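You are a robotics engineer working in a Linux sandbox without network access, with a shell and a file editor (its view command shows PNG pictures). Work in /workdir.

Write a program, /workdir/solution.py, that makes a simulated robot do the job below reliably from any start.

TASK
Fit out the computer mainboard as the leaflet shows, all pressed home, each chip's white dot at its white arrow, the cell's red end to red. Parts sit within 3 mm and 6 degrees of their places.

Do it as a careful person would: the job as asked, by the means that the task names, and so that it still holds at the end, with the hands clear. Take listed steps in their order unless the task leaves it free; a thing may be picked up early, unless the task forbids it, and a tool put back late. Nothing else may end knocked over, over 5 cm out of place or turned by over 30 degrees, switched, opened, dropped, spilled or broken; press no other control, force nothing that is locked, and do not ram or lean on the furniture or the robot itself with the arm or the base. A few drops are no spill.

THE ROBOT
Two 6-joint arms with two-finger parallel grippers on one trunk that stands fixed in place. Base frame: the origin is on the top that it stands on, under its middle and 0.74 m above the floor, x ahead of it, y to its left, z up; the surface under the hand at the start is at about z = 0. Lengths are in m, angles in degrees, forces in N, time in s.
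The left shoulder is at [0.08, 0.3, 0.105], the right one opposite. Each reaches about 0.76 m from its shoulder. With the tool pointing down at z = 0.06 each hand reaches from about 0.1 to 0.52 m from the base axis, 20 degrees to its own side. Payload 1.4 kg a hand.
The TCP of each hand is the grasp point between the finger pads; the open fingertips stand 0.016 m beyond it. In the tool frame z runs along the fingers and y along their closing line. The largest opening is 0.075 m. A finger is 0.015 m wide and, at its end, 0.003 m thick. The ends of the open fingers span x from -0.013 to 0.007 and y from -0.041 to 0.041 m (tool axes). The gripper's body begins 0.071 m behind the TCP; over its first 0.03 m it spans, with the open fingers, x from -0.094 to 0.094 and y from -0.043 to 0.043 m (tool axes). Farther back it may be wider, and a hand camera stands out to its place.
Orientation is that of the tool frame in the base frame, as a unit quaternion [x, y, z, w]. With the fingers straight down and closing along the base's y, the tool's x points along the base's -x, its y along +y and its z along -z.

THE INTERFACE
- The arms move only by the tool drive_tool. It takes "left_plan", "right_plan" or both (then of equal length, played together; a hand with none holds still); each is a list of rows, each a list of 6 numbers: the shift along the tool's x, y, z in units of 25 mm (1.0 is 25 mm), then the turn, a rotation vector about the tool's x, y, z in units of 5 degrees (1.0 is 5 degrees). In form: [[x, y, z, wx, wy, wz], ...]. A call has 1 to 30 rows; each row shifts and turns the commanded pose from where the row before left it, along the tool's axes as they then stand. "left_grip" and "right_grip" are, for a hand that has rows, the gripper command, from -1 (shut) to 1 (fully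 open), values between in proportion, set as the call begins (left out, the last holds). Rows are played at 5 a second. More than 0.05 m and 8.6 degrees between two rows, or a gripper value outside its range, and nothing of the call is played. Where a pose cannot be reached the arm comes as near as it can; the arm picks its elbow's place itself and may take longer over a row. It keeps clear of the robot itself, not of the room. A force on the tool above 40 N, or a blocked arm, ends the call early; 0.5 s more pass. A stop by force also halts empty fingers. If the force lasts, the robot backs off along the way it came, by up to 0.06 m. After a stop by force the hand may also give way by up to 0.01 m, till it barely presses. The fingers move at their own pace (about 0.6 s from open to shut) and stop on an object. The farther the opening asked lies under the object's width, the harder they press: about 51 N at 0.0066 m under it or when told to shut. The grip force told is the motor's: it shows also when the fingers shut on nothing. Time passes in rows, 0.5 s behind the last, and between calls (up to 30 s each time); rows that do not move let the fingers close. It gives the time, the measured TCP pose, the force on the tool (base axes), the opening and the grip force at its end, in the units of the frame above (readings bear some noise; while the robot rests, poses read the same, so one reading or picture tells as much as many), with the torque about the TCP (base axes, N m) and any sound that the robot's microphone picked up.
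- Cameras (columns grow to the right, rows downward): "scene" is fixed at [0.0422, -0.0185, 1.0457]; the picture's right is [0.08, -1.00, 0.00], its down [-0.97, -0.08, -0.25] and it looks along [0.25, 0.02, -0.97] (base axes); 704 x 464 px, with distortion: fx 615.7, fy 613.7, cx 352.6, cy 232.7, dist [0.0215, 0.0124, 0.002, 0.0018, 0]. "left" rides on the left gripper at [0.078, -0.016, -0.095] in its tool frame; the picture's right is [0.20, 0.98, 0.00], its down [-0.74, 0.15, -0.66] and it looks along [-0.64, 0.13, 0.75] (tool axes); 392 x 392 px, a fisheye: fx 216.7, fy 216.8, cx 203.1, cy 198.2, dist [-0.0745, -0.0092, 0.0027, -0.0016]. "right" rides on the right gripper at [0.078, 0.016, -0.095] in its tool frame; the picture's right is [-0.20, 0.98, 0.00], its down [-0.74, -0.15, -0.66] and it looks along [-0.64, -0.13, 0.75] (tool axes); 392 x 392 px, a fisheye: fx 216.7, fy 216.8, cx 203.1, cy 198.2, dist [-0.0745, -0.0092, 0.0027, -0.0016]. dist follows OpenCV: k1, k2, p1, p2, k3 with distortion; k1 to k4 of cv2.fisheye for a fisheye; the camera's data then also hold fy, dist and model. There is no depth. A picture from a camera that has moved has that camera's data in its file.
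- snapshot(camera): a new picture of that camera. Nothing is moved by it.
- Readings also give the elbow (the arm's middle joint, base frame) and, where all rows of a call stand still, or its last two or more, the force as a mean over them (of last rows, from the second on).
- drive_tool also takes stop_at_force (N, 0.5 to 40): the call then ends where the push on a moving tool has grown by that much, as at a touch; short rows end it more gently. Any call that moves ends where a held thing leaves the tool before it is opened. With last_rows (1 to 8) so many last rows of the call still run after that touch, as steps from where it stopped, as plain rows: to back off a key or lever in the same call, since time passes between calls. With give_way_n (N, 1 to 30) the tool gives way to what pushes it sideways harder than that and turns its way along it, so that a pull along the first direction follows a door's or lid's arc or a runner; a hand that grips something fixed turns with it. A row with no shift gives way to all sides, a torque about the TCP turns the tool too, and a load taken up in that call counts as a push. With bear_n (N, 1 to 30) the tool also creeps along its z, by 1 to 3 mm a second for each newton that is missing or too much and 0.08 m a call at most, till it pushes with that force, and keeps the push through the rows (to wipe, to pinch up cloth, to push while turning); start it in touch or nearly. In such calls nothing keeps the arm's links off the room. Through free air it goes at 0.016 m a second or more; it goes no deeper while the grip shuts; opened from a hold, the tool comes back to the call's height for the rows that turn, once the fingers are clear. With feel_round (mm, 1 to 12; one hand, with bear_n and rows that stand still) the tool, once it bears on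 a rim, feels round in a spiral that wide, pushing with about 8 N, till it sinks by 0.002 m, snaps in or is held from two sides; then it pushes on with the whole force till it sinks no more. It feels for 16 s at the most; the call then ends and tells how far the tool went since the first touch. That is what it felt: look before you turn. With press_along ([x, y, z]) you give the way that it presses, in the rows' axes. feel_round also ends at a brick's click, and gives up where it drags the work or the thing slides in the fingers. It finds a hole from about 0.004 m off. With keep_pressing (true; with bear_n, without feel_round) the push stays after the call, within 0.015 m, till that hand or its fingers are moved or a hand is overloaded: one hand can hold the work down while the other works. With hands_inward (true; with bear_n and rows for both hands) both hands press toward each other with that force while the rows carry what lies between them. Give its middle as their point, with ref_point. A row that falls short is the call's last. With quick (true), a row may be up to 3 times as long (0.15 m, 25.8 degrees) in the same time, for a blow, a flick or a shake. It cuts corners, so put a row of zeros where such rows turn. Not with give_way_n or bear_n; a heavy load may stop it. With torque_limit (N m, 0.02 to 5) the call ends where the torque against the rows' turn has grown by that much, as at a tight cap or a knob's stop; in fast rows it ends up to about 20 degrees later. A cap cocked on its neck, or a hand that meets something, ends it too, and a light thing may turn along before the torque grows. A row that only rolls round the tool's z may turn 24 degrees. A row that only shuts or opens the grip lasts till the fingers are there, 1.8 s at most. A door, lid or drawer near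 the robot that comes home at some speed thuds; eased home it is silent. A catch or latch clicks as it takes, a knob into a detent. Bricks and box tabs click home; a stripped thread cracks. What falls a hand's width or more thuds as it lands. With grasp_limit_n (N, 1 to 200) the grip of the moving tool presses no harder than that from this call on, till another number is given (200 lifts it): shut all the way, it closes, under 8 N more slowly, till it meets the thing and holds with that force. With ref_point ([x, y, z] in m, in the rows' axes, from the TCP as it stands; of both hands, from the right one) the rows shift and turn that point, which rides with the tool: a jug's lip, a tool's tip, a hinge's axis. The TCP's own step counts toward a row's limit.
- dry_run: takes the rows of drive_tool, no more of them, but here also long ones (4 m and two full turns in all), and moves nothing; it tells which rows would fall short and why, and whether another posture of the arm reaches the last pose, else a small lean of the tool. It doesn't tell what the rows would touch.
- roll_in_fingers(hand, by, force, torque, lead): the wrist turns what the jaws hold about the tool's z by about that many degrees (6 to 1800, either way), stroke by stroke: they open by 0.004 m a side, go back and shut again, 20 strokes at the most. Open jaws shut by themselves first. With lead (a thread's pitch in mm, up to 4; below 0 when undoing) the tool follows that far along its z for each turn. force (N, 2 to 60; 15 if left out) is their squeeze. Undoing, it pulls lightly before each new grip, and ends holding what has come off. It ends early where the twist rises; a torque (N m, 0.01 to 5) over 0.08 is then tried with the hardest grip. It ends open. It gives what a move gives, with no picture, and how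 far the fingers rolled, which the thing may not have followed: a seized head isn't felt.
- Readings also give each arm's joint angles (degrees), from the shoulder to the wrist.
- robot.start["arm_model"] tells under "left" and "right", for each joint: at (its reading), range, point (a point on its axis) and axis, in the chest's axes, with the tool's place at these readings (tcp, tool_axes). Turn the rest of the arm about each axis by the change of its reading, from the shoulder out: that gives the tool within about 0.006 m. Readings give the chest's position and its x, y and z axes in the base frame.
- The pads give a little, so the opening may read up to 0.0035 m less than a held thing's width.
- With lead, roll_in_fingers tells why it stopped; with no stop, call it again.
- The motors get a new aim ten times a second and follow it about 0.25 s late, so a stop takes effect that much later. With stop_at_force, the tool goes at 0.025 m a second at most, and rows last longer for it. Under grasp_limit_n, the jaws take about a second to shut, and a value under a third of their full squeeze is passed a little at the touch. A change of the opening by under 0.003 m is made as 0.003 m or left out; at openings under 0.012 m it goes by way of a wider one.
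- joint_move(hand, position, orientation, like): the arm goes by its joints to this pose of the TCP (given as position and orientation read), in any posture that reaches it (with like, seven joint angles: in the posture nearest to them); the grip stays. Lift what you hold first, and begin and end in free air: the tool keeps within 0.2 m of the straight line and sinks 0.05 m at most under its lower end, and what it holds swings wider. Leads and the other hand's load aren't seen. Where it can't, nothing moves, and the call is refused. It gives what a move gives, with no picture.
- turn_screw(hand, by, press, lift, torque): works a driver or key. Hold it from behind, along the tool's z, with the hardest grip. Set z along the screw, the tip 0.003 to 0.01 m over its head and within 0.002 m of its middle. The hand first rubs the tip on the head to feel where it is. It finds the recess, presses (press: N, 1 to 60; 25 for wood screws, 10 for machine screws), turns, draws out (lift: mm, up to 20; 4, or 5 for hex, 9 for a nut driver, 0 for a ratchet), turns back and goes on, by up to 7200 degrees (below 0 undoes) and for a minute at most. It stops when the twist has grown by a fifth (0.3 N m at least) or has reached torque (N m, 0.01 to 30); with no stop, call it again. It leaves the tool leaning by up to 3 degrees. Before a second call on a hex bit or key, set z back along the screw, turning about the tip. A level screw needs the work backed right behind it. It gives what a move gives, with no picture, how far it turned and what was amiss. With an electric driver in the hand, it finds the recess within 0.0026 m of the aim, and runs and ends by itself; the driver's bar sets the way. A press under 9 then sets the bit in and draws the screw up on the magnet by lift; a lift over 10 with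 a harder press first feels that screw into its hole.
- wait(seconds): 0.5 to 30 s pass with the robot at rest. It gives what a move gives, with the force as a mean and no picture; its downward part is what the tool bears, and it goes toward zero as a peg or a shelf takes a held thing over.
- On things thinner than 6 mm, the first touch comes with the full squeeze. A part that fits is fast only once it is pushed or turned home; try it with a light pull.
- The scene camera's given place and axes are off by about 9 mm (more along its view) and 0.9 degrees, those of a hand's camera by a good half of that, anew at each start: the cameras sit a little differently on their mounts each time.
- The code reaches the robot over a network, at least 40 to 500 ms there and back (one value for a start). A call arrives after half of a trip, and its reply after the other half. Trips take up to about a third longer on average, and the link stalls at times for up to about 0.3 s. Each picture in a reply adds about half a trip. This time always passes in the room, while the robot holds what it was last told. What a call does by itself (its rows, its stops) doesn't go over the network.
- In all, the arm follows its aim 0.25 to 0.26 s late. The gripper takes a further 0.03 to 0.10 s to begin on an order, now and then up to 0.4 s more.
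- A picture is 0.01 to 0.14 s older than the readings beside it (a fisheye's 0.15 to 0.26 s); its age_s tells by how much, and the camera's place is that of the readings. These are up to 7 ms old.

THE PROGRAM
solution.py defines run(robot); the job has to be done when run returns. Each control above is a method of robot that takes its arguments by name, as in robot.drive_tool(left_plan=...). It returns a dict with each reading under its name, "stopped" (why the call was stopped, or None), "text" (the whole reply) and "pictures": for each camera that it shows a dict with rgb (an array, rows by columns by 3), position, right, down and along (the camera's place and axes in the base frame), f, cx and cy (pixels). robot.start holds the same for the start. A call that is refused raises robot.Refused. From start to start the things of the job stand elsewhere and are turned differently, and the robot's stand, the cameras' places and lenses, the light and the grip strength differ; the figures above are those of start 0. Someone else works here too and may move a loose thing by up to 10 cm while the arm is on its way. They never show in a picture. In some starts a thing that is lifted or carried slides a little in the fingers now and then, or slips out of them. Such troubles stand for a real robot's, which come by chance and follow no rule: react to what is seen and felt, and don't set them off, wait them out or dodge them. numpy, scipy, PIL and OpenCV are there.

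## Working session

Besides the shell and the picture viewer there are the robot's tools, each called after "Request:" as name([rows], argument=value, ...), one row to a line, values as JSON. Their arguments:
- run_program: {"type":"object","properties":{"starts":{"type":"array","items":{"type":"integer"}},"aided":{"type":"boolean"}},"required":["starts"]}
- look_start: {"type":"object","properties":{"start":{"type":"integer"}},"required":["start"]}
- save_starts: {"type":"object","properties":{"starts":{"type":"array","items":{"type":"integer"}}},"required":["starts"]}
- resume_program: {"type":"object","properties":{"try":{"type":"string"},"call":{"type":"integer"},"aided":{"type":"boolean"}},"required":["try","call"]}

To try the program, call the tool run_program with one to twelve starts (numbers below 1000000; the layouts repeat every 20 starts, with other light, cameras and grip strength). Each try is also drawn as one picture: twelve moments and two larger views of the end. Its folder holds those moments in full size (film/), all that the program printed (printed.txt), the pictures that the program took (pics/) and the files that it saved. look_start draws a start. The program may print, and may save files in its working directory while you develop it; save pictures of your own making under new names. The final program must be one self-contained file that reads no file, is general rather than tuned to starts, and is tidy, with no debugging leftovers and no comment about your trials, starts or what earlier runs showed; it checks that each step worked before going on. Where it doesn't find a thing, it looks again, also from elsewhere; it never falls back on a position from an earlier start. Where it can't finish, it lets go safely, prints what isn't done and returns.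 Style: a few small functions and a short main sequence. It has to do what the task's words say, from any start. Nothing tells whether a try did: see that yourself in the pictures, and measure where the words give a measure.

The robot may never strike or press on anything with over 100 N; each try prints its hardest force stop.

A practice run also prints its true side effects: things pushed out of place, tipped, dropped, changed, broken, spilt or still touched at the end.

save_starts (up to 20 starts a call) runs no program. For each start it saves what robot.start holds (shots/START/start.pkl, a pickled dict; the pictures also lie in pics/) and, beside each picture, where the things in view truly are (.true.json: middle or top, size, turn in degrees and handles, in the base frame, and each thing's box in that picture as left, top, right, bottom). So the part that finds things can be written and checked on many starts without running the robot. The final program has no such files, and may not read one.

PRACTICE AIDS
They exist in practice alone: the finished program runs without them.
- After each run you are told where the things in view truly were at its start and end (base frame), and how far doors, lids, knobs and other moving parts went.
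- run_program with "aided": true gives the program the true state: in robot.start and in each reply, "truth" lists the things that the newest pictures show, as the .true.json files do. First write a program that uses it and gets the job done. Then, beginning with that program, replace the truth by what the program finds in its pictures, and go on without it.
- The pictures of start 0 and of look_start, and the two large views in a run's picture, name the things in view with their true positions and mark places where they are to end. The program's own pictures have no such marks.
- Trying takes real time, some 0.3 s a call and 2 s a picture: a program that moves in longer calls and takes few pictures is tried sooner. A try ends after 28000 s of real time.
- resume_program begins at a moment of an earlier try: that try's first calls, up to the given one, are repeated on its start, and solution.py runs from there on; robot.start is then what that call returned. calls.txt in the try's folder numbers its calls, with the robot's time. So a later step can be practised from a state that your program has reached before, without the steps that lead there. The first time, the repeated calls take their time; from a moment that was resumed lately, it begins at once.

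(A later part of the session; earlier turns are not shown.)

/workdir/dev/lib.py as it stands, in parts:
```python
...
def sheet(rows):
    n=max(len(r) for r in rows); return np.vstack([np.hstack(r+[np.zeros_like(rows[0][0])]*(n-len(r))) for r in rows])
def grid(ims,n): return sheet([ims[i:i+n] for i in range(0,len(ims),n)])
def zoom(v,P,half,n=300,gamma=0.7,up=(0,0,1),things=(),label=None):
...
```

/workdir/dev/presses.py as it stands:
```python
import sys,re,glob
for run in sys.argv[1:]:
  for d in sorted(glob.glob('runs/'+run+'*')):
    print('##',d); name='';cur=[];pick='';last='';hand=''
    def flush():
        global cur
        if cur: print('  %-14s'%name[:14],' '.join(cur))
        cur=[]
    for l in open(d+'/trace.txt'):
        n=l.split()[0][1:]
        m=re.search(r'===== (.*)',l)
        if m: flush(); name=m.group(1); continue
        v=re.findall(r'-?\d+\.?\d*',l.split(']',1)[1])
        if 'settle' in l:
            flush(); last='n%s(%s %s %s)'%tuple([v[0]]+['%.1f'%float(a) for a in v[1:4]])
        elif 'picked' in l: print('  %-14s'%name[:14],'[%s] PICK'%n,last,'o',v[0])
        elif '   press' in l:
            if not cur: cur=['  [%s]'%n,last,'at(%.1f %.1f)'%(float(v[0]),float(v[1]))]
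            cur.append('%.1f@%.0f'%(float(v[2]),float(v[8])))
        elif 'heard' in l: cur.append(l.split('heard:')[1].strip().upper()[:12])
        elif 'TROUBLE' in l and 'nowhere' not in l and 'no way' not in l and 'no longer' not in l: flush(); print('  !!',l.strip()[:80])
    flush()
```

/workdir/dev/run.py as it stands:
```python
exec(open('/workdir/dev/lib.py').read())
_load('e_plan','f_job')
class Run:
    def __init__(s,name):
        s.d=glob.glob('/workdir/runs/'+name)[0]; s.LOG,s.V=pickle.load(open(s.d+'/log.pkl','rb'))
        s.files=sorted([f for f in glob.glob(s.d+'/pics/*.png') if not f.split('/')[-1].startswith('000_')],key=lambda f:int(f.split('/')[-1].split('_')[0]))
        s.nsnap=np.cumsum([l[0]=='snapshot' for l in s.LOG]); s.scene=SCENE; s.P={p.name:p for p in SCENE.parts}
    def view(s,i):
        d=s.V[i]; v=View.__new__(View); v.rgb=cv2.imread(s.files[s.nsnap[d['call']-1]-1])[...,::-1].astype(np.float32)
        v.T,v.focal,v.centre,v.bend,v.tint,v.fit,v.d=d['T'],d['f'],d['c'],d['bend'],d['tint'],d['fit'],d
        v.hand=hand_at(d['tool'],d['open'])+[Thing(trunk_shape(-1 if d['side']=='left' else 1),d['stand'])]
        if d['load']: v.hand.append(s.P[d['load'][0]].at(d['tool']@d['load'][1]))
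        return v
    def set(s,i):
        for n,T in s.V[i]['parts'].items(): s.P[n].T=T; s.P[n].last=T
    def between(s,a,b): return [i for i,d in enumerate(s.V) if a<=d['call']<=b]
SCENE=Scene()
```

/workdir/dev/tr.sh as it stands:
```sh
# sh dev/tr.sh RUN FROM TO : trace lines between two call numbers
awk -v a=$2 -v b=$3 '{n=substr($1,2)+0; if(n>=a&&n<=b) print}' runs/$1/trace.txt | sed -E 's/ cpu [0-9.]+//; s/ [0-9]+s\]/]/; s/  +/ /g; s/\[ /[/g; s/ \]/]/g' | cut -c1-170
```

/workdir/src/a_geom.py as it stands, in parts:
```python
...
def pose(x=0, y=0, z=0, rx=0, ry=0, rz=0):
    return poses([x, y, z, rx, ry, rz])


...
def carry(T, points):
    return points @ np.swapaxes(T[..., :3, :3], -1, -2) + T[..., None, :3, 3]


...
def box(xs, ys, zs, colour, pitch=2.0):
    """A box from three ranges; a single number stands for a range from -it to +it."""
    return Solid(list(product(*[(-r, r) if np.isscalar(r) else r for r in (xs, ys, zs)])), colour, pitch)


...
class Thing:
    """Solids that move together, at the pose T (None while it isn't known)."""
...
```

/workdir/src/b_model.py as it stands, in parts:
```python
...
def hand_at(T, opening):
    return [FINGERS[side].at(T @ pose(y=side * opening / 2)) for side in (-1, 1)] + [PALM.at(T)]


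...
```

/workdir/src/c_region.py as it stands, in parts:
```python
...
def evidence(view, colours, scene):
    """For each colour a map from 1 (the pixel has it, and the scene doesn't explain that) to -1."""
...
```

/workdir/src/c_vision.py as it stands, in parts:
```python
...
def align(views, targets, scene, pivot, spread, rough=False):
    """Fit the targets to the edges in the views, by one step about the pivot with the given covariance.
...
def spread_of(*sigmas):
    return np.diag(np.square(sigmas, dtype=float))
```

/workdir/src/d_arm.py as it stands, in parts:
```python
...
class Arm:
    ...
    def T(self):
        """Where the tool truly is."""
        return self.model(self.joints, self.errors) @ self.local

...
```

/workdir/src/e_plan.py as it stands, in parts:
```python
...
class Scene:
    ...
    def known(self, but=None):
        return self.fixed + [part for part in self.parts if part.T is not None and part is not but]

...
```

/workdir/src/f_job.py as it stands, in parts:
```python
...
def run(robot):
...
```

```bash
cd /workdir && for s in 3 12 13 2; do echo "## $s"; grep -n -A9 "===== memory" runs/012_start$s/trace.txt | grep -E "recheck|PLAN|TROUBLE" | cut -c1-190 | head -9; done
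```

```text
## 3
239-[315 556s] PLAN memory module 1 right from (-80.5 -255.7 35.0 yaw -0 tilt 4) to (0.0 -95.0 49.0 yaw -0 tilt 0) w 4 slant 4/0 yaw 90 tip -10.0 cpu 0.1
241-[318 569s]   recheck [-0.  0. -0.  0. -0.  0.] ['0.60/79', '0.59/78'] q [-0.34]
243-[319 572s] TROUBLE it no longer lies where it was seen
291-[372 670s] PLAN memory module 2 right from (-119.5 -255.7 35.0 yaw -0 tilt 4) to (-22.0 -95.0 49.0 yaw -0 tilt 0) w 4 slant 4/0 yaw 90 tip -10.0 cpu 0.1
293-[375 682s]   recheck [-0.  0.  0.  0. -0.  0.] ['0.62/81', '0.64/85'] q [-0.34]
295-[376 685s] TROUBLE it no longer lies where it was seen
363-[446 840s] PLAN memory module 3 right from (-41.4 -255.7 35.0 yaw -0 tilt 4) to (-44.0 -95.0 49.0 yaw -0 tilt 0) w 4 slant 4/0 yaw 90 tip -10.0 cpu 0.1
365-[449 849s]   recheck [ 0.  0.  0.  0. -0.  0.] ['0.52/68', '0.63/82'] q [-0.31]
367-[450 852s] TROUBLE it no longer lies where it was seen
## 12
251-[340 553s] PLAN memory module 1 right from (-80.5 -255.7 35.0 yaw -0 tilt 4) to (0.0 -95.0 49.0 yaw -0 tilt 0) w 4 slant 4/0 yaw 90 tip -10.0 cpu 0.1
254-[343 564s]   recheck [-0.31  0.06 -0.   -0.   -0.    0.61] ['0.55/72', '0.58/76'] q [-0.29]
257-[345 568s]   recheck [-0.03 -0.3  -0.    0.   -0.   -0.26] ['0.41/49', '0.38/42'] q [0.09]
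276-[378 611s] PLAN memory module 2 right from (-119.5 -255.7 35.0 yaw -0 tilt 4) to (-22.0 -95.0 49.0 yaw -0 tilt 0) w 4 slant 4/0 yaw 90 tip -10.0 cpu 0.1
278-[380 618s]   recheck [-0.  0.  0.  0. -0.  0.] ['0.50/65', '0.54/70'] q [-0.47]
280-[381 620s] TROUBLE it no longer lies where it was seen
345-[445 756s] PLAN memory module 3 right from (-41.4 -255.7 35.0 yaw -0 tilt 4) to (-44.0 -95.0 49.0 yaw -0 tilt 0) w 4 slant 4/0 yaw 90 tip -10.0 cpu 0.1
347-[448 764s]   recheck [-0.39  0.24 -0.   -0.   -0.    0.25] ['0.55/71', '0.60/78'] q [-0.3]
350-[450 766s]   recheck [-0.07 -0.4  -0.    0.   -0.    0.04] ['0.43/51', '0.44/51'] q [0.02]
## 13
227-[286 420s] PLAN memory module 1 right from (-41.4 -255.7 35.0 yaw -0 tilt 4) to (0.0 -95.0 49.0 yaw -0 tilt 0) w 4 slant 4/0 yaw 90 tip -10.0 cpu 0.1
229-[289 431s]   recheck [-0.85 -0.2  -0.   -0.   -0.   -0.03] ['0.53/52', '0.47/49'] q [-0.14]
231-[291 433s]   recheck [ 0.08 -0.18 -0.   -0.   -0.    0.06] ['0.59/76', '0.60/76'] q [-0.14]
249-[321 463s] PLAN memory module 2 right from (-80.5 -255.7 35.0 yaw -0 tilt 4) to (-22.0 -95.0 49.0 yaw -0 tilt 0) w 4 slant 4/0 yaw 90 tip -10.0 cpu 0.1
251-[323 468s]   recheck [-0.91 -0.16 -0.    0.   -0.    0.01] ['0.60/62', '0.58/61'] q [-0.22]
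253-[325 470s]   recheck [ 0.03 -0.19 -0.    0.   -0.    0.13] ['0.64/80', '0.61/73'] q [-0.16]
271-[360 505s] PLAN memory module 3 right from (-2.3 -255.7 35.0 yaw -0 tilt 4) to (-44.0 -95.0 49.0 yaw -0 tilt 0) w 4 slant 4/0 yaw 90 tip -10.0 cpu 0.1
273-[362 510s]   recheck [-1.3  -0.09 -0.   -0.   -0.    0.05] ['0.41/39', '0.36/36'] q [-0.06]
275-[364 512s]   recheck [ 0.15  0.11  0.    0.   -0.   -0.04] ['0.59/78', '0.61/76'] q [-0.02]
## 2
430-[548 910s] PLAN memory module 1 right from (-80.5 -255.7 35.0 yaw -0 tilt 4) to (0.0 -95.0 49.0 yaw -0 tilt 0) w 4 slant 4/0 yaw 90 tip -10.0 cpu 0.1
432-[551 920s]   recheck [-0.  0. -0.  0. -0.  0.] ['0.63/77', '0.59/72'] q [-0.37]
434-[552 922s] TROUBLE it no longer lies where it was seen
492-[610 1037s] PLAN memory module 2 right from (-2.3 -255.7 35.0 yaw -0 tilt 4) to (-22.0 -95.0 49.0 yaw -0 tilt 0) w 4 slant 4/0 yaw 90 tip -10.0 cpu 0.1
494-[613 1044s]   recheck [-1.38 -0.13 -0.   -0.   -0.    0.27] ['0.31/30', '0.33/33'] q [-0.18]
496-[615 1046s]   recheck [ 0.32 -0.24 -0.    0.   -0.   -0.17] ['0.52/70', '0.55/74'] q [-0.19]
514-[639 1069s] PLAN memory module 3 right from (-41.4 -255.7 35.0 yaw -0 tilt 4) to (-44.0 -95.0 49.0 yaw -0 tilt 0) w 4 slant 4/0 yaw 90 tip -10.0 cpu 0.1
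516-[641 1074s]   recheck [-0.63  0.08 -0.   -0.   -0.    0.29] ['0.63/84', '0.66/82'] q [-0.29]
518-[643 1076s]   recheck [-0.34 -0.5  -0.    0.   -0.01 -0.44] ['0.59/78', '0.18/13'] q [-0.05]
```

```bash
cd /workdir && cat > tmp/t3.py <<'EOF'
exec(open('/workdir/dev/run.py').read())
rows=[]
for name,call,pn in (('012_start3',318,'memory module 1'),('012_start12',380,'memory module 2'),('012_start13',289,'memory module 1'),('012_start12',345,'memory module 1')):
    R=Run(name); i=R.between(call,call)[0]; v=R.view(i); R.set(i); p=R.P[pn]; c=carry(p.T,p.middle[None])[0]
    ev=evidence(v,p.looks.colours,SCENE.known(p)); row=[zoom(v,c,55,400),zoom(v,c,55,400,things=[p])]
    for e in ev:
        w=copy(v); w.rgb=np.dstack([np.nan_to_num(e,nan=0)*127+128]*3).astype(np.float32); row.append(zoom(w,c,55,400,gamma=1,things=[p]))
    rows.append(row); print(p.looks.colours)
cv2.imwrite('tmp/m.png',sheet(rows))
EOF
python tmp/t3.py
```

```text
[(42, 44, 48), (42, 96, 63)]
[(42, 44, 48), (42, 96, 63)]
[(42, 44, 48), (42, 96, 63)]
[(42, 44, 48), (42, 96, 63)]
```

View /workdir/tmp/m.png

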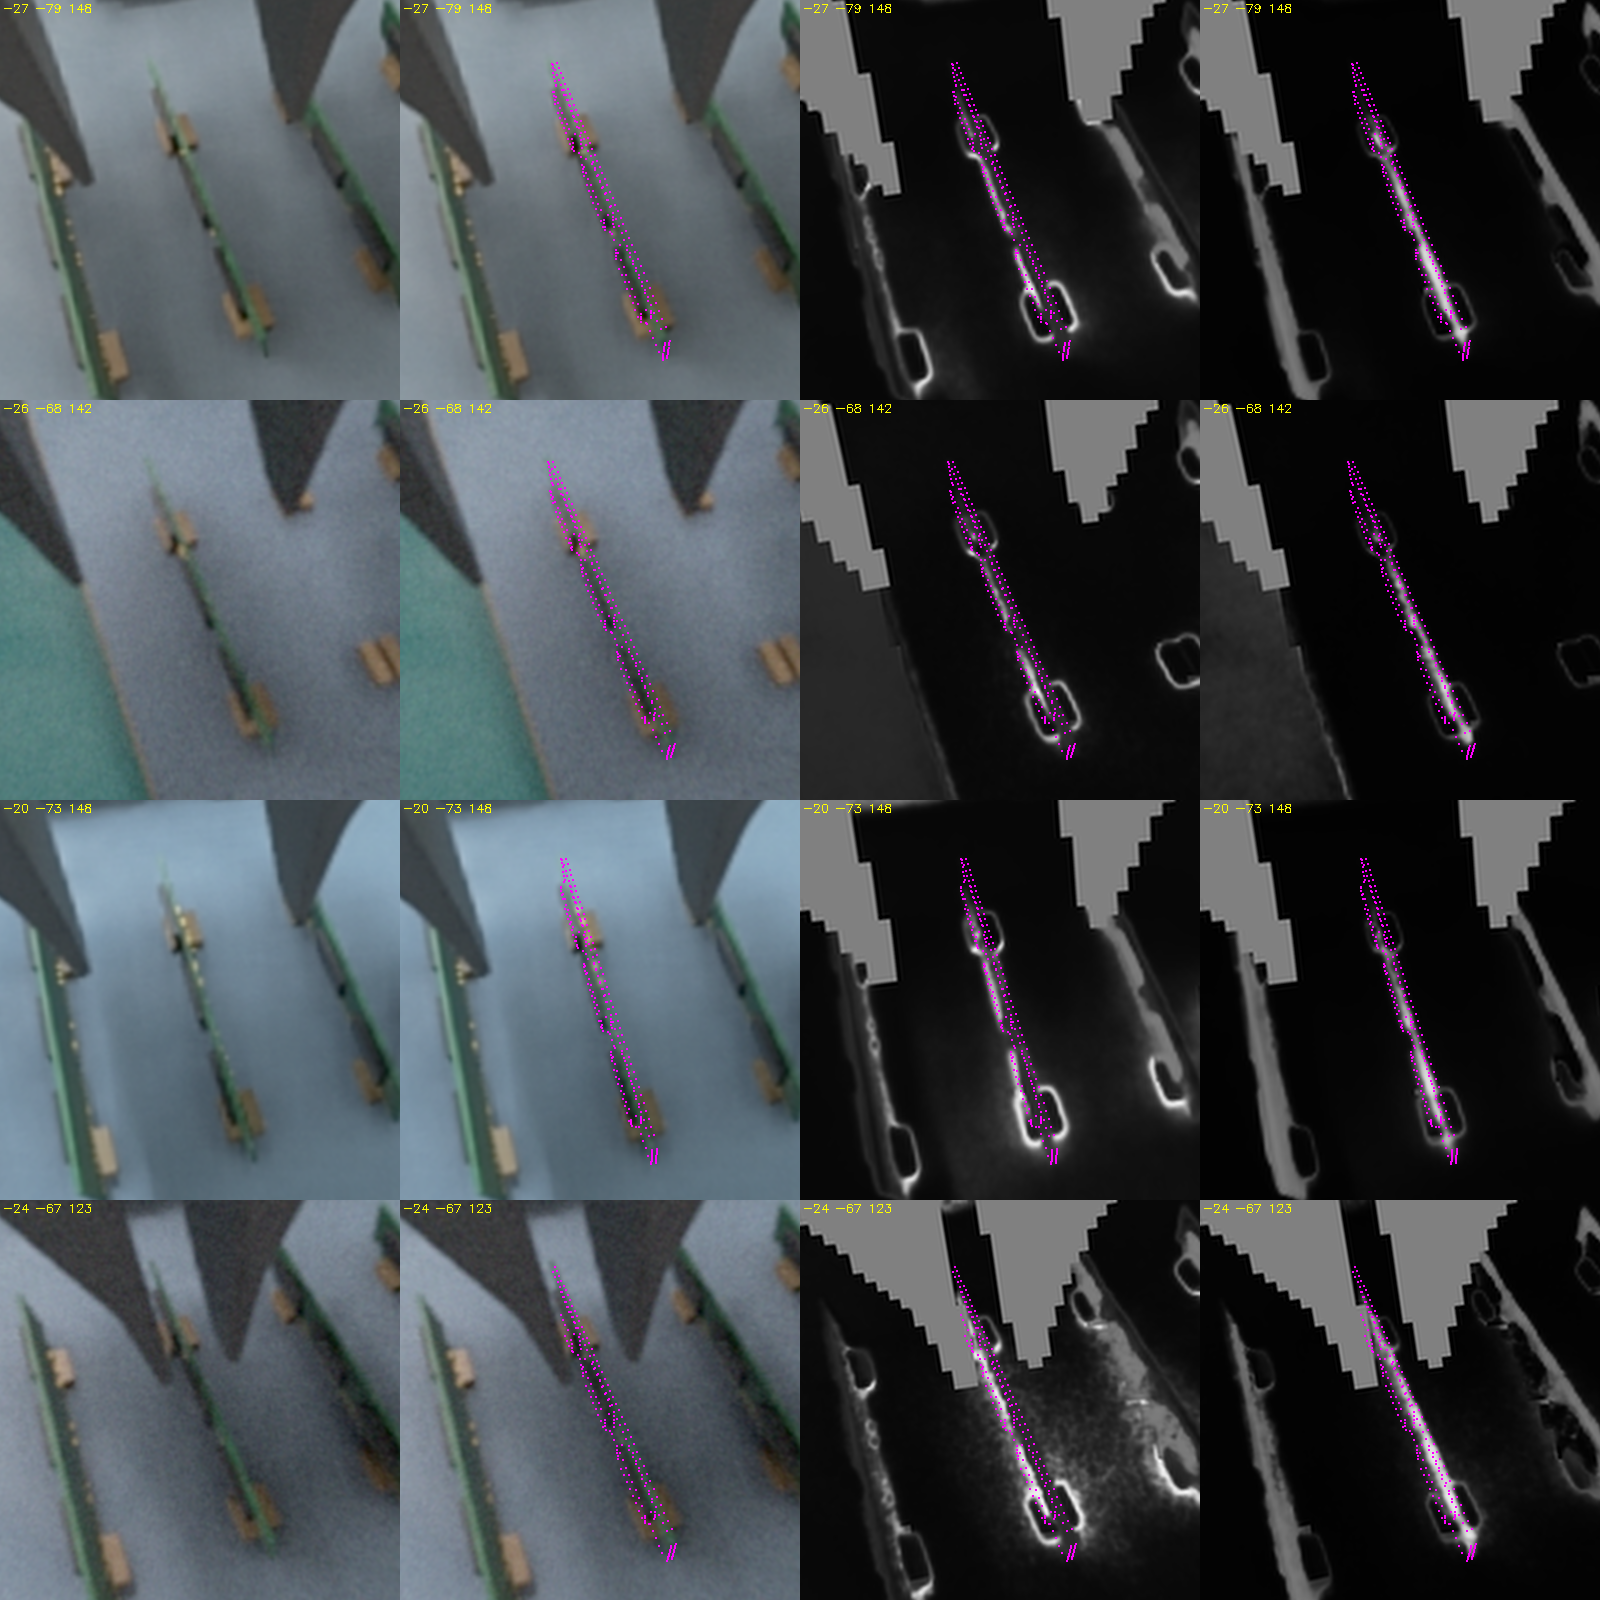

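```bash
cd /workdir && cat runs/012_start1/printed.txt | cut -c1-140 | head -60; grep -n "sound chip" runs/012_start1/trace.txt | cut -c1-150 | head -40
```

```text
video chip top press 105
video chip top press 117
video chip: it does not snap in [130]
letters chip: the left arm was stopped (stopped in row 1 (left hand): the force on the tool passed its limit at 40 N (the readings are from 
sound chip: the fingers missed it [273]
sound chip: no way to take hold of it [410]
memory module 2: it no longer lies where it was seen [536]
memory module 2: it is nowhere to be seen [590]
heat sink top press 811
heat sink: the right arm was stopped (stopped in row 15 (right hand): the arm was blocked (hand on something outside); the commanded pose is
heat sink: it no longer lies where it was seen [839]
heat sink: it is nowhere to be seen [949]
sound chip: no way to take hold of it [1046]
memory module 2: the right arm was stopped (out of reach) [1047]
y", line 1494, in inner
    try: action(*b)
         ~~~~~~^^^^
  File "solution.py", line 1353, in advance
    hunt(scene, part)
    ~~~~^^^^^^^^^^^^^
  File "solution.py", line 1198, in hunt
    views = views_of(scene.arms, [(*place, MAT_TOP, 105, 0)])
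  File "solution.py", line 1104, in views_of
    return [arm.look() for arm in arms_there if arm]
                                  ^^^^^^^^^^
  File "solution.py", line 1103, in <genexpr>
    arms_there = (go_to_see(arms, np.array(sight[:3], float), *sight[3:]) for sight in sights)
                  ~~~~~~~~~^^^^^^^^^^^^^^^^^^^^^^^^^^^^^^^^^^^^^^^^^^^^^^
  File "solution.py", line 1096, in go_to_see
    bring(arm, joints, 75)
    ~~~~~^^^^^^^^^^^^^^^^^
  File "solution.py", line 1086, in bring
    arm.travel(joints, opening)
    ~~~~~~~~~~^^^^^^^^^^^^^^^^^
  File "solution.py", line 838, in travel
    self.drive(*best, goal, opening=opening, pace=42)
    ~~~~~~~~~~^^^^^^^^^^^^^^^^^^^^^^^^^^^^^^^^^^^^^^^
  File "solution.py", line 1419, in <lambda>
    new = lambda *a, **k: f(old, *a, **k)
                          ~^^^^^^^^^^^^^^
  File "solution.py", line 1440, in _
    try: return old(arm, *a, **k)
                ~~~^^^^^^^^^^^^^^
  File "solution.py", line 778, in drive
    reply = self.robot.drive_tool(**{self.side + '_plan': rows[i:i + 30]}, **grip)
  File "solution.py", line 1407, in call
    if len(LOG) > CAP: raise RuntimeError('call cap')
                       ^^^^^^^^^^^^^^^^^^^^^^^^^^^^^^
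RuntimeError: call cap

calls 1101 looks 208 time 1764 cpu 454 presses 0
23:[36 60s]   quality sound chip [-0.58 -0.68 -0.8  -0.26 -0.42  0.53  0.35  0.55 -0.6  -0.68 -0.8  -0.32 -0.42  0.53  0.51  0.41]
211:[263 377s] ===== sound chip
212:[263 377s] PLAN sound chip left from (100.0 232.3 28.8 yaw -0 tilt 0) to (0.0 -4.0 37.0 yaw -0 tilt 0) w 16 slant 0/0 yaw -90 tip -3.0 cpu 0.1
221:[273 391s] ===== sound chip
225:[279 401s]   lying sound chip (72.2 232.6 18.1 yaw 179 tilt 180) q 0.48 cpu 0.5
226:[279 401s]   dot sound chip -0.4
614:[949 1449s] ===== sound chip
```

```bash
cd /workdir && sh dev/tr.sh 012_start1 225 282 | cut -c1-150; cat > tmp/t3.py <<'EOF'
exec(open('/workdir/dev/run.py').read())
R=Run('012_start1'); ims=[]
for i in R.between(30,36)+R.between(225,230)[:1]+R.between(263,280):
    v=R.view(i); R.set(i); ims.append(zoom(v,(86,232,22),50,400,label=str(v.d['call'])))
cv2.imwrite('tmp/m.png',grid(ims,4))
EOF
python tmp/t3.py
```

```text
[225] press [-1.75 1.62 -0.26 0.52 0.06 -0.16] F [0. -0.5 15.9] o 12.5
[226] TEXT heard: snap
[226] press [-3.25 2.08 -3.12 0.69 0.55 -0.18] F [-0. -0. 20.8] o 12.5
[227] press [-0.43 0.1 0.13 0.12 -0.18 -0.17] F [-1.6 0.6 2.4] o 12.5
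[230] look 41 l [-3. 116. 76.] corr [0.1 -0.2 -0.1 -0. 0. -0.] fit 0.80 
[230] quality system chip [-0.15]
[230] ===== letters chip
[230] PLAN letters chip left from (30.0 320.3 28.8 yaw -0 tilt 0) to (0.0 56.0 37.0 yaw -0 tilt 0) w 16 slant 0/0 yaw -90 tip -3.0
[233] look 42 l [33. 317. 75.] corr [0. -0.4 -0.2 -0.1 -0.1 0.] fit 0.79 
[233] recheck [0.21 0.42 -0. -0. 0. 0.01] ['0.52/31', '0.50/30'] q [0.45]
[235] look 43 l [32. 319. 57.] corr [-0. 0. -0.1 -0.1 0.1 -0.] fit 0.79 
[235] recheck [-0.15 0.04 0. -0. -0. -0.15] ['0.66/39', '0.66/39'] q [0.47]
[236] settle n=1 [-0.24 0.02 0.3 -0.11 -0.04 -0.13]
[237] settle n=1 [-0.52 0.66 -0.41 0.14 0.05 0.46]
[238] TEXT stopped in row 1 (left hand): the force on the tool passed its limit at 40 N (the readings are from after the stop); the commanded pose is 
[238] picked o 0.0
[239] TROUBLE the left arm was stopped (stopped in row 1 (left hand): the force on the tool passed its limit at 40 N (the readings are from after the 
[239] ===== letters chip
[239] PLAN letters chip left from (30.1 320.8 28.8 yaw -0 tilt 0) to (0.0 56.0 37.0 yaw -0 tilt 0) w 16 slant 0/0 yaw -90 tip -3.0
[241] look 44 l [25. 321. 67.] corr [0.3 0.5 -0.2 0.2 -0.1 -0.1] fit 0.81 
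[241] recheck [0.47 0.38 0. -0. 0. -0.33] ['0.69/41', '0.68/40'] q [0.46]
[243] look 45 l [26. 320. 53.] corr [0.1 -0.3 0.4 -0.2 -0. 0.] fit 0.79 
[243] recheck [0.03 0.04 -0. 0. 0. -0.01] ['0.58/34', '0.58/34'] q [0.47]
[244] settle n=1 [-0.88 -0.54 -1.65 -0.19 0.26 -0.09]
[245] settle n=1 [0.58 -0.49 0.44 -0.19 -0.06 -0.16]
[247] picked o 13.6
[250] look 46 l [-3. 55. 65.] corr [-0.2 0.2 0.4 0.1 0.2 0.2] fit 0.80 
[250] in hand [-0.43 -0.47 -0. 0.01 0.27 -0.11] ['0.68/39', '0.68/39'] o 13.6
[253] settle n=3 [-0.15 -0.41 -0.8 0.06 0.19 -0.05]
[254] look 47 l [-0. 55. 57.] corr [-0.4 -0.5 -0.6 -0.1 -0. -0.1] fit 0.82 
[254] in hand [-0.06 -0.12 0.01 -0. -0.09 -0.] ['0.66/37', '0.67/37'] o 13.6
[256] settle n=2 [-0.38 -0.52 0.45 -0.16 -0.14 -0.28]
[257] press [0.24 -0.46 3.12 -0.33 -0.46 -0.11] F [-0.2 -0.3 0.5] o 13.6
[258] press [-0.49 -0.78 -0.41 -0.16 0.03 -0.01] F [-0.9 0.6 8.4] o 13.6
[259] TEXT heard: snap
[259] press [-1.46 -1.91 -2.2 -0.32 0.19 -0.16] F [1.2 -0.6 16.8] o 12.5
[260] press [-1.32 -1.85 -0.31 -0.4 0.11 -0.26] F [3.7 -2.9 2.6] o 12.5
[263] look 48 l [-6. 55. 72.] corr [0.9 0.6 0.4 0.1 -0.1 0.1] fit 0.81 
[263] quality letters chip [0.46]
[263] ===== sound chip
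[263] PLAN sound chip left from (100.0 232.3 28.8 yaw -0 tilt 0) to (0.0 -4.0 37.0 yaw -0 tilt 0) w 16 slant 0/0 yaw -90 tip -3.0
[265] look 49 l [95. 231. 70.] corr [-0.3 -0.5 -0.1 -0.1 -0. -0.1] fit 0.75 
[265] recheck [0.15 0.22 -0. 0. 0. -0.05] ['1.00/35', '1.00/35'] q [0.59]
[267] look 50 l [96. 231. 52.] corr [-0.1 0.2 -0.1 0.1 0.1 0.] fit 0.76 
[267] recheck [-0.09 0.11 -0. 0. 0. -0.09] ['1.00/28', '1.00/28'] q [0.64]
[268] settle n=1 [-0.16 -0.43 -1.14 -0.1 0.38 0.23]
[269] settle n=1 [0.22 0.17 -0.41 0.05 -0.11 -0.17]
[272] picked o 24.9
[273] TROUBLE the fingers missed it
[273] ===== sound chip
[275] look 51 l [108. 222. 85.] corr [0.1 0.2 -0.2 0.1 -0. -0.1] fit 0.74 
[277] look 52 l [112. 231. 84.] corr [-0. -0.9 -0.1 -0.2 -0.1 0.] fit 0.77 
[279] look 53 l [107. 242. 83.] corr [-0.2 0.1 -0.1 -0.1 0.1 -0.] fit 0.66 
[279] lying sound chip (72.2 232.6 18.1 yaw 179 tilt 180) q 0.48
[279] dot sound chip -0.4
[279] inspect True 0.67/32 (72.2 232.2 18.4 yaw -0 tilt 180)
```

View /workdir/tmp/m.png

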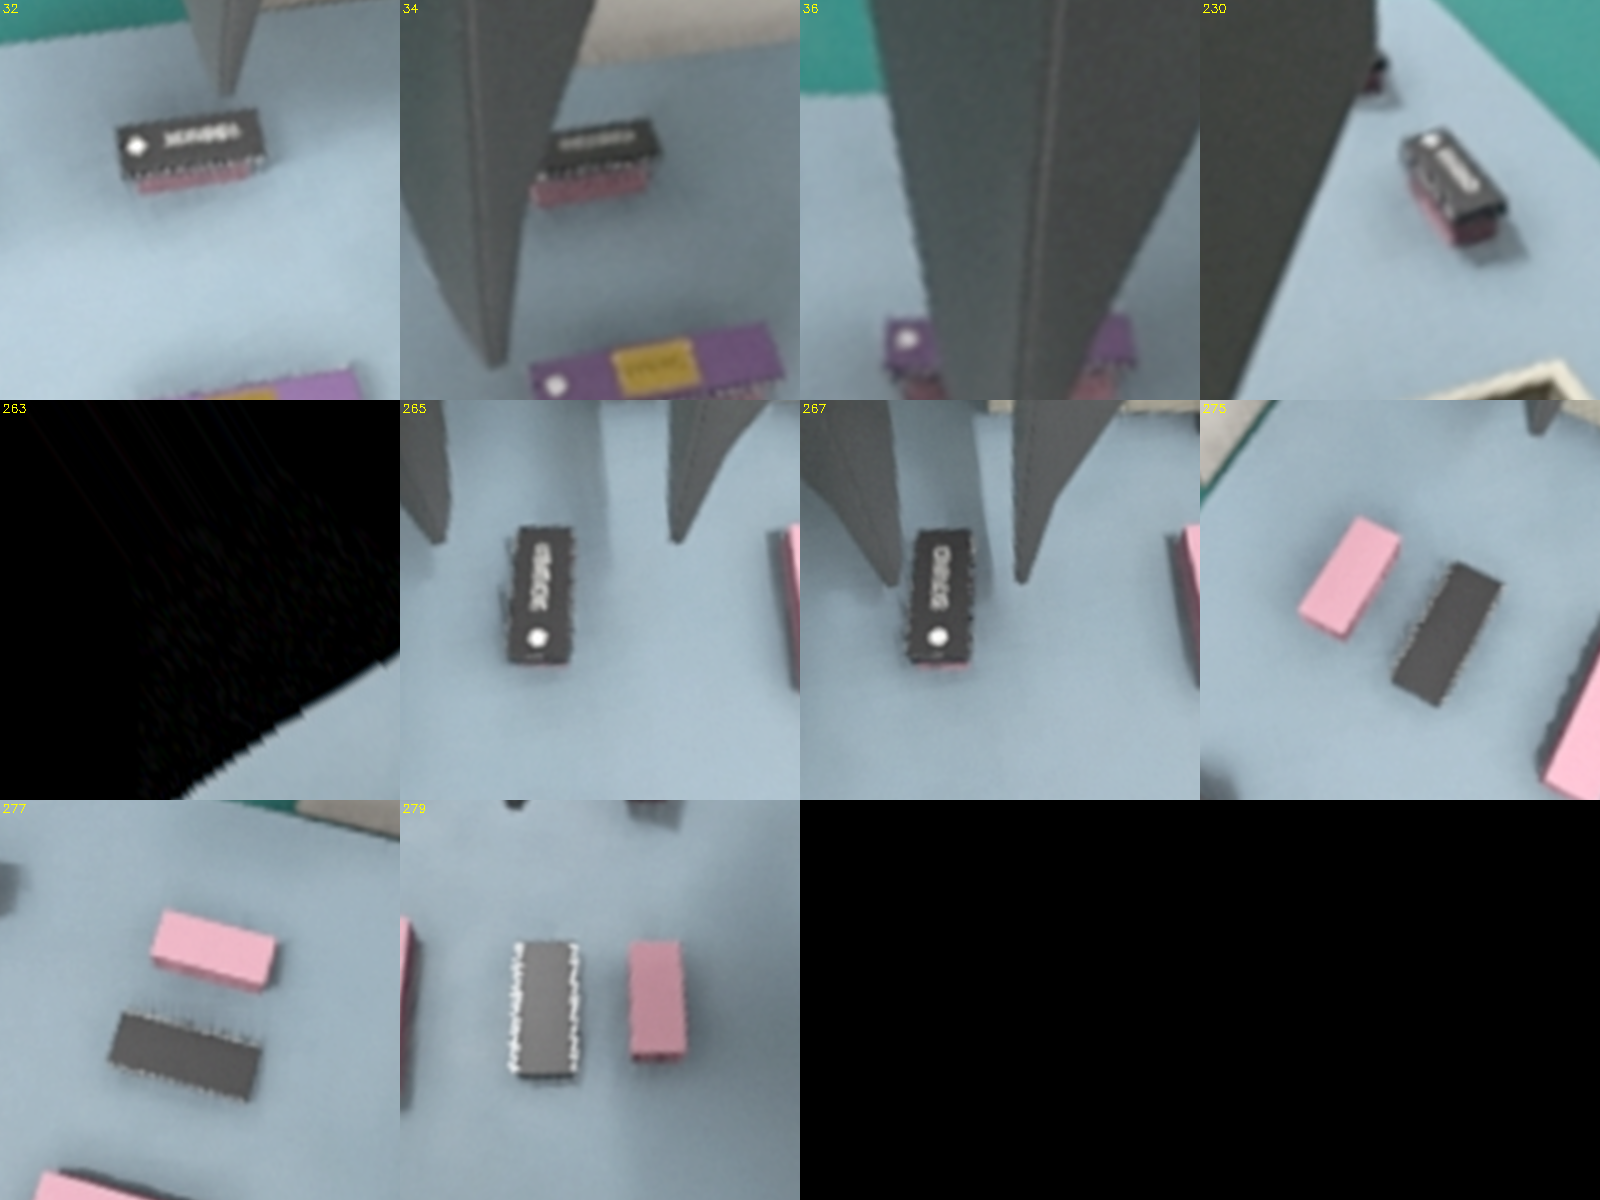

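```bash
cd /workdir && cat > tmp/t3.py <<'EOF'
exec(open('/workdir/dev/run.py').read())
for name in sorted(glob.glob('runs/012*')):
  R=Run(name[5:])
  for side in ('left','right'):
    out=''
    for lo,hi in ((74,76),(44,46),(24,27),(12,16)):
        ids=[i for i,d in enumerate(R.V) if d['side']==side and lo<d['open']<hi and not d['load']][:14]
        if len(ids)<3: continue
        vs=[R.view(i) for i in ids]; op=np.median([v.d['open'] for v in vs]); vs=[v for v in vs if abs(v.d['open']-op)<0.4]
        v=vs[0]; v.rgb=np.mean([w.rgb**2.2 for w in vs],0)**(1/2.2); v.T=inv(v.d['tool'])@v.T; v.hand=[]
        hand=hand_at(pose(),np.mean([w.d['open'] for w in vs])); bg=[Thing([box(900,900,(200,209),(130,150,160),0)],pose())]
        piv=pose(z=10); piv[:3,:3]=v.T[:3,:3]
        off,_,fit,cnt=align([v],hand[:2],bg+hand,piv,spread_of(2,2,4,.1,.1,.1),True)
        out+=' | %.1f n%d %s %.2f'%(op,len(vs),off[:3].round(1),fit)
    print(name[-7:],side[0],out)
EOF
python tmp/t3.py; python dev/presses.py 012 | grep -E "##|PICK" | awk '/##/{printf "\n%s: ",$2} /PICK/{printf "%s=%s ",substr($1,1,4),$NF}' | cut -c1-330
```

```text
_start0 l  | 75.0 n14 [-0.   0.1 -0.2] 0.99 | 44.9 n9 [-0.1 -0.1  0.1] 0.96 | 25.6 n8 [-0.2 -0.1 -0.3] 0.91
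_start0 r  | 75.0 n14 [-0.1 -0.2  0.3] 0.95 | 45.1 n6 [ 0.2 -0.2 -0.6] 0.92
_start1 l  | 75.1 n14 [-0.1  0.2 -0.3] 0.99 | 44.7 n10 [-0.1 -0.  -0.3] 0.99 | 25.5 n5 [-0.1 -0.1 -1. ] 0.96
_start1 r  | 75.1 n14 [ 0.  -0.1 -0.1] 0.99 | 44.7 n6 [ 0.3  0.1 -1.1] 0.94 | 13.9 n3 [ 0.4  0.3 -2.2] 0.68
start12 l  | 74.6 n9 [ 0.  -0.3  0. ] 1.00 | 44.9 n9 [ 0.  -0.5  0.5] 0.97 | 25.2 n7 [-0.  -0.6  0.5] 0.87
start12 r  | 75.0 n14 [ 0.1  0.3 -0.2] 0.99 | 44.9 n13 [ 0.1  0.1 -0.2] 1.00 | 13.9 n3 [ 0.3  0.4 -2.1] 0.81
start13 l  | 74.9 n5 [ 0.1 -0.2  0.8] 0.94 | 44.8 n7 [ 0.2 -0.5  1.2] 0.99 | 25.1 n8 [ 0.1  0.  -1.7] 0.95
start13 r  | 74.9 n14 [ 0.   0.3 -0.4] 0.99 | 44.8 n7 [ 0.1 -0.1  0. ] 0.99 | 13.6 n3 [ 0.2  0.3 -2.8] 0.87
_start2 l  | 74.6 n14 [0.3 0.  1. ] 0.98 | 44.8 n10 [ 0.2 -0.1  0.8] 0.99 | 25.3 n5 [ 0.1 -0.1 -0.3] 0.82
_start2 r  | 74.9 n14 [ 0.  -0.3  0.3] 1.00 | 45.1 n7 [-0.1 -0.6  0.9] 0.96 | 13.9 n3 [-0.1 -0.7  0.3] 0.91
_start3 l  | 75.0 n11 [-0.1 -0.  -0.2] 0.98 | 44.6 n8 [-0.3 -0.  -0.7] 0.96 | 25.1 n6 [-0.3 -0.1 -2.5] 0.88

runs/012_start0: proc=12.6 vide=0.0 vide=50.8 cloc=10.8 syst=13.8 syst=14.7 lett=14.7 soun=14.7 righ=14.7 left=12.6 memo=45.1 memo=45.1 memo=45.1 memo=45.1 fuse=5.3 cell=23.7 modu=0.0 modu=43.0 modu=43.5 modu=43.0 
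runs/012_start1: proc=12.5 vide=12.5 vide=14.8 cloc=9.6 syst=12.5 lett=0.0 lett=13.6 soun=24.9 righ=14.8 left=12.5 memo=2.9 memo=44.7 memo=2.9 memo=2.9 fuse=5.2 cell=23.8 modu=42.9 heat=18.0 heat=67.0 
runs/012_start12: proc=12.5 vide=14.7 cloc=10.8 syst=14.7 lett=14.7 soun=14.7 righ=14.7 left=14.7 memo=2.9 memo=44.9 memo=2.9 memo=2.9 fuse=5.1 cell=23.8 cell=23.8 cell=23.8 modu=37.8 modu=37.8 modu=37.8 modu=37.8 modu=27.1 modu=27.1 modu=43.1 heat=62.0 heat=50.8 modu=42.9 
runs/012_start13: proc=14.7 vide=14.7 cloc=10.5 syst=14.7 lett=14.7 soun=14.7 righ=50.8 left=14.7 memo=2.8 memo=2.8 memo=2.8 memo=2.8 fuse=4.9 cell=23.8 modu=43.0 modu=43.0 heat=17.8 
runs/012_start2: proc=14.7 vide=14.7 cloc=10.6 cloc=44.5 syst=14.7 lett=14.7 soun=14.7 righ=50.6 left=44.8 left=14.7 memo=45.1 memo=2.9 memo=2.9 memo=44.8 fuse=5.1 cell=23.7 modu=42.9 heat=18.2 cloc=21.1 
runs/012_start3: proc=12.6 vide=12.6 cloc=10.8 syst=12.6 lett=14.7 soun=14.7 righ=13.8 left=44.6 left=13.8 memo=45.1 memo=45.1 memo=45.1 memo=2.8 fuse=5.1 cell=23.7 modu=43.0 modu=43.0 modu=43.2 modu=43.0 heat=17.9 
runs/012_start5: proc=14.8 vide=14.8 vide=14.8 cloc=9.7 cloc=10.8 cloc=17.6 syst=14.8 lett=14.8 soun=14.8 righ=14.8 left=14.8 memo=45.0 memo=45.0 memo=45.0 memo=45.0 fuse=5.0 cell=23.8 modu=43.2 heat=67.0 heat=67.0 heat=67.0 heat=67.0 heat=67.0 heat=67.0 heat=61.9 
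runs/012_start7: proc=14.9 vide=14.9 cloc=10.9 syst=14.9 syst=15.0 lett=14.9 lett=25.1 lett=45.0 lett=35.5 soun=14.9 righ=44.8 righ=14.9 left=14.9 Traceback (most recent call last):
  File "/workdir/tmp/t3.py", line 10, in <module>
    v=vs[0]; v.rgb=np.mean([w.rgb**2.2 for w in vs],0)**(1/2.2); v.T=inv(v.d['tool'])@v.T; v.hand=[]
      ~~^^^
IndexError: list index out of range
```

```bash
cd /workdir && grep -n "Faces((0, 0, -2" tmp/src_008/e_plan.py | cut -c1-200; grep -n "^TIP" tmp/src_008/b_model.py; python dev/presses.py 008 | grep -E "##|PICK" | awk '/##/{printf "\n%s: ",$2} /PICK/{printf "%s=%s ",substr($1,1,4),$NF}' | cut -c1-230; echo; grep -h "PLAN" runs/008_start0/trace.txt | head -4 | cut -c1-160; python dev/presses.py 012_start0 012_start1 | grep -E "##|proc|video|system|letters|sound|port" | grep -v "!!" | head -70 | cut -c1-150
```

```text
42:                           [Faces((0, 0, -2), 90, 2 * width + 2.2, 1.6, 0), Faces((0, 0, -2.2), 0, 2 * length, 1.6, 0)])
115:TIP = 16.4

runs/008_start0: proc=14.7 vide=14.7 cloc=10.8 syst=14.7 lett=14.7 soun=14.7 righ=14.7 left=14.7 left=12.6 fuse=5.3 cell=23.7 modu=43.0 modu=43.0 heat=62.1 heat=62.1 heat=62.1 heat=62.1 heat=62.1 heat=62.1 heat=62.1 heat=62.1 heat
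runs/008_start2: proc=14.7 vide=14.7 cloc=10.6 syst=14.7 lett=35.5 lett=14.7 soun=14.7 righ=50.6 left=14.7 fuse=5.1 cell=23.7 modu=43.2 modu=53.1 modu=53.1 modu=42.9 
runs/008_start4: proc=14.8 vide=14.8 cloc=10.7 syst=14.8 syst=44.6 syst=44.6 syst=44.6 syst=44.6 lett=14.8 soun=14.8 righ=14.8 righ=50.7 left=14.8 fuse=5.1 cell=23.7 modu=42.9 heat=17.9 syst=45.0 syst=45.0 syst=45.0 syst=45.0 syst
runs/008_start9: proc=14.7 vide=14.7 cloc=10.9 cloc=10.9 syst=14.7 lett=14.7 soun=14.7 righ=14.7 left=14.7 fuse=5.3 cell=23.8 modu=43.0 modu=43.0 heat=17.8 

[36 54s] PLAN processor left from (30.0 232.3 28.8 yaw -0 tilt 0) to (48.0 108.0 37.0 yaw -0 tilt 0) w 16 slant 0/0 yaw 90 tip -3.6 cpu 0.1
[62 95s] PLAN video chip left from (-40.0 320.3 28.8 yaw -0 tilt 0) to (48.0 30.0 37.0 yaw -0 tilt 0) w 16 slant 0/0 yaw -90 tip -3.6 cpu 0.1
[91 138s] PLAN clock crystal left from (-110.0 320.3 28.8 yaw -0 tilt 0) to (48.0 -30.0 37.0 yaw -0 tilt 0) w 12 slant 8/8 yaw -90 tip -3.6 cpu 0.2
[121 178s] PLAN system chip left from (-40.0 232.3 28.8 yaw -0 tilt 0) to (0.0 116.0 37.0 yaw -0 tilt 0) w 16 slant 0/0 yaw 90 tip -3.6 cpu 0.1
## runs/012_start0
  processor      [55] PICK n12(0.3 -0.6 1.1) o 12.6
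  processor        [64] n1(0.4 -0.4 0.8) at(0.5 0.2) 2.2@1 0.1@10 -1.3@18 SNAP -4.5@24 0.1@4
  video chip     [85] PICK n2(-0.3 -0.2 -0.1) o 0.0
  video chip     [104] PICK n1(0.2 -0.3 0.0) o 50.8
  system chip    [301] PICK n1(0.2 0.9 0.1) o 13.8
  system chip      [318] n11(-0.3 -0.1 0.8) at(1.6 -0.8) 3.9@1 2.2@9 1.2@17 -3.1@24 -4.8@28 3.2@4
  system chip      [332] n4(0.1 0.2 -1.1) at(1.0 -0.3) 2.2@0 1.1@8 0.1@16 -2.4@23 -6.0@26 1.6@4
  system chip      [342] n1(-0.4 0.2 -0.5) at(0.2 0.5) 2.3@2 0.6@9 -0.4@18 -5.1@24 -6.3@30 1.5@4
  system chip    [365] PICK n2(0.2 0.6 -0.1) o 14.7
  system chip      [386] n15(-0.1 -0.9 1.6) at(-0.3 -0.1) 1.4@0 -0.4@10 SNAP -2.5@17 -0.8@0
  letters chip   [408] PICK n8(-0.0 0.5 -0.3) o 14.7
  letters chip     [415] n1(-0.1 -0.5 -0.1) at(-0.1 -0.4) 1.4@1 0.0@10 SNAP -2.1@17 -0.1@-1
  sound chip     [433] PICK n5(0.0 0.5 -0.0) o 14.7
  sound chip       [443] n3(-0.4 -0.4 0.1) at(-0.5 -0.8) 2.6@1 -0.1@9 -1.1@17 SNAP -2.8@23 0.3@-1
  right port chi [472] PICK n7(0.8 0.6 -0.4) o 14.7
  right port chi   [494] n15(-0.6 -0.2 1.1) at(0.1 -1.1) 4.2@1 -0.0@10 -0.8@17 SNAP -2.5@23 -0.3@-2
  left port chip [520] PICK n12(0.4 0.5 0.5) o 12.6
  left port chip   [530] n2(0.3 -0.5 -0.2) at(-0.2 -0.3) 3.7@0 -0.1@7 SNAP -2.2@14 -0.8@1
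## runs/012_start1
  processor      [49] PICK n6(0.5 -0.7 -0.3) o 12.5
  processor        [55] n0(-0.0 -0.1 0.9) at(-0.5 -0.0) 1.1@2 -0.6@9 -2.0@17 SNAP -4.8@23 -0.9@1
  video chip     [85] PICK n6(-0.8 0.2 -0.1) o 12.5
  video chip       [98] n7(-0.3 -0.6 0.2) at(0.9 -2.0) 3.8@-0 2.1@10 0.9@17 -0.2@24 -5.2@28 2.5@2
  video chip       [111] n3(-0.3 -0.6 -0.1) at(0.1 -0.4) 2.8@-1 1.4@9 0.1@17 -0.8@24 -3.8@29 2.1@3
  video chip       [123] n3(-0.6 -0.6 -1.1) at(1.1 -0.9) 2.5@2 1.5@9 0.3@18 -0.6@25 -5.6@28 2.2@3
  video chip     [145] PICK n2(0.1 0.3 -0.3) o 14.8
  video chip       [153] n2(0.0 -0.2 -0.7) at(-0.2 -0.5) 1.6@2 -0.4@9 SNAP -2.6@16 -0.4@2
  system chip    [211] PICK n1(0.0 0.6 0.2) o 12.5
  system chip      [223] n6(0.2 -0.2 -0.2) at(-0.5 0.0) 3.0@1 0.8@7 -0.3@16 SNAP -3.1@21 0.1@2
  letters chip   [238] PICK n1(-0.5 0.7 -0.4) o 0.0
  letters chip   [247] PICK n1(0.6 -0.5 0.4) o 13.6
  letters chip     [257] n2(-0.4 -0.5 0.5) at(0.2 -0.5) 3.1@0 -0.4@8 SNAP -2.2@17 -0.3@3
  sound chip     [272] PICK n1(0.2 0.2 -0.4) o 24.9
  right port chi [433] PICK n2(0.2 0.0 -0.1) o 14.8
  right port chi   [454] n15(0.1 -1.3 0.3) at(-0.1 -0.4) 2.6@1 0.4@10 -0.5@17 SNAP -2.2@24 -0.3@3
  left port chip [477] PICK n2(-0.2 0.4 -0.2) o 12.5
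  left port chip   [485] n1(-0.4 -0.1 0.8) at(0.1 -0.1) 2.4@1 0.4@9 -0.1@17 SNAP -4.2@21 -0.1@6
## runs/012_start12
  processor      [50] PICK n6(-0.0 -0.0 0.2) o 12.5
  processor        [59] n3(-0.3 0.3 -0.7) at(0.1 0.2) 1.8@1 0.2@8 -1.0@16 SNAP -3.9@23 -0.1@2
  video chip     [78] PICK n5(-0.5 0.1 -0.4) o 14.7
  video chip       [99] n15(0.5 -1.3 1.8) at(-0.1 0.6) 1.6@-0 0.0@10 SNAP -1.9@18 -0.0@2
  system chip    [142] PICK n1(-0.2 -0.1 0.1) o 14.7
  system chip      [155] n6(-0.2 -0.2 -0.0) at(1.8 -0.6) 3.6@1 2.9@10 2.1@18 3.8@2
  system chip      [168] n3(-0.1 -0.4 -1.1) at(-0.2 -0.6) 2.3@1 0.9@9 SNAP -0.7@17 0.4@1
  letters chip   [182] PICK n1(0.7 0.3 -0.0) o 14.7
  letters chip     [201] n13(-0.3 -0.4 0.2) at(-0.1 -0.1) 2.6@-0 0.6@10 -0.4@16 SNAP -4.2@23 0.0@4
  sound chip     [218] PICK n2(0.7 0.4 -0.4) o 14.7
  sound chip       [226] n0(0.3 -0.6 0.2) at(0.3 -0.3) 2.5@0 0.3@9 SNAP -1.3@18 -0.1@0
  right port chi [250] PICK n3(0.8 0.6 0.0) o 14.7
  right port chi   [271] n15(-0.6 -0.2 -0.1) at(0.4 -1.5) 4.3@0 0.5@9 -0.2@17 SNAP -1.8@24 0.2@1
  left port chip [290] PICK n3(-0.1 0.8 -0.0) o 14.7
  left port chip   [301] n5(0.4 0.1 -0.2) at(1.3 -0.1) 4.2@1 3.4@10 2.7@18 3.8@2
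  left port chip   [318] n8(0.2 -0.3 -0.3) at(2.4 -0.9) 4.2@1 3.2@9 2.7@18 3.9@2
  left port chip   [329] n1(0.0 0.4 -0.7) at(-1.0 0.2) 4.1@2 1.3@8 0.4@17 SNAP -4.0@21 0.6@4
## runs/012_start13
  processor      [47] PICK n2(0.2 -0.3 0.0) o 14.7
  processor        [53] n0(-0.3 0.4 0.9) at(-0.2 -0.3) 1.7@2 0.2@11 -1.3@19 SNAP -3.4@25 0.1@1
  video chip     [76] PICK n1(0.1 -0.0 -0.3) o 14.7
  video chip       [90] n8(-0.4 -0.3 -0.9) at(-0.1 -0.4) 1.4@1 -0.5@7 -2.2@16 SNAP -4.3@22 -0.6@1
  system chip    [137] PICK n1(0.4 0.1 -0.5) o 14.7
  system chip      [145] n0(-0.3 0.3 0.3) at(-0.2 0.2) 3.3@1 0.7@8 -0.4@15 SNAP -2.2@23 0.4@1
  letters chip   [162] PICK n2(-0.3 0.2 0.1) o 14.7
  letters chip     [170] n1(-0.1 -0.5 0.3) at(0.0 -0.5) 3.2@1 -0.2@8 -2.3@17 -3.4@23 -5.6@28 -0.4@4 SNAP
  sound chip     [191] PICK n5(-0.0 0.5 -0.5) o 14.7
  sound chip       [199] n2(0.0 0.3 0.3) at(0.3 -0.6) 5.5@-1 -0.4@7 -1.7@14 SNAP -4.3@22 -0.7@1
  right port chi [220] PICK n1(0.0 0.1 -0.5) o 50.8
  right port chi   [241] n15(-0.8 -0.3 0.1) at(0.1 0.2) 3.2@0 0.0@9 -2.3@17 -6.1@24 -8.9@28 0.6@-1 SNAP
  left port chip [257] PICK n1(0.1 -0.1 -0.3) o 14.7
```

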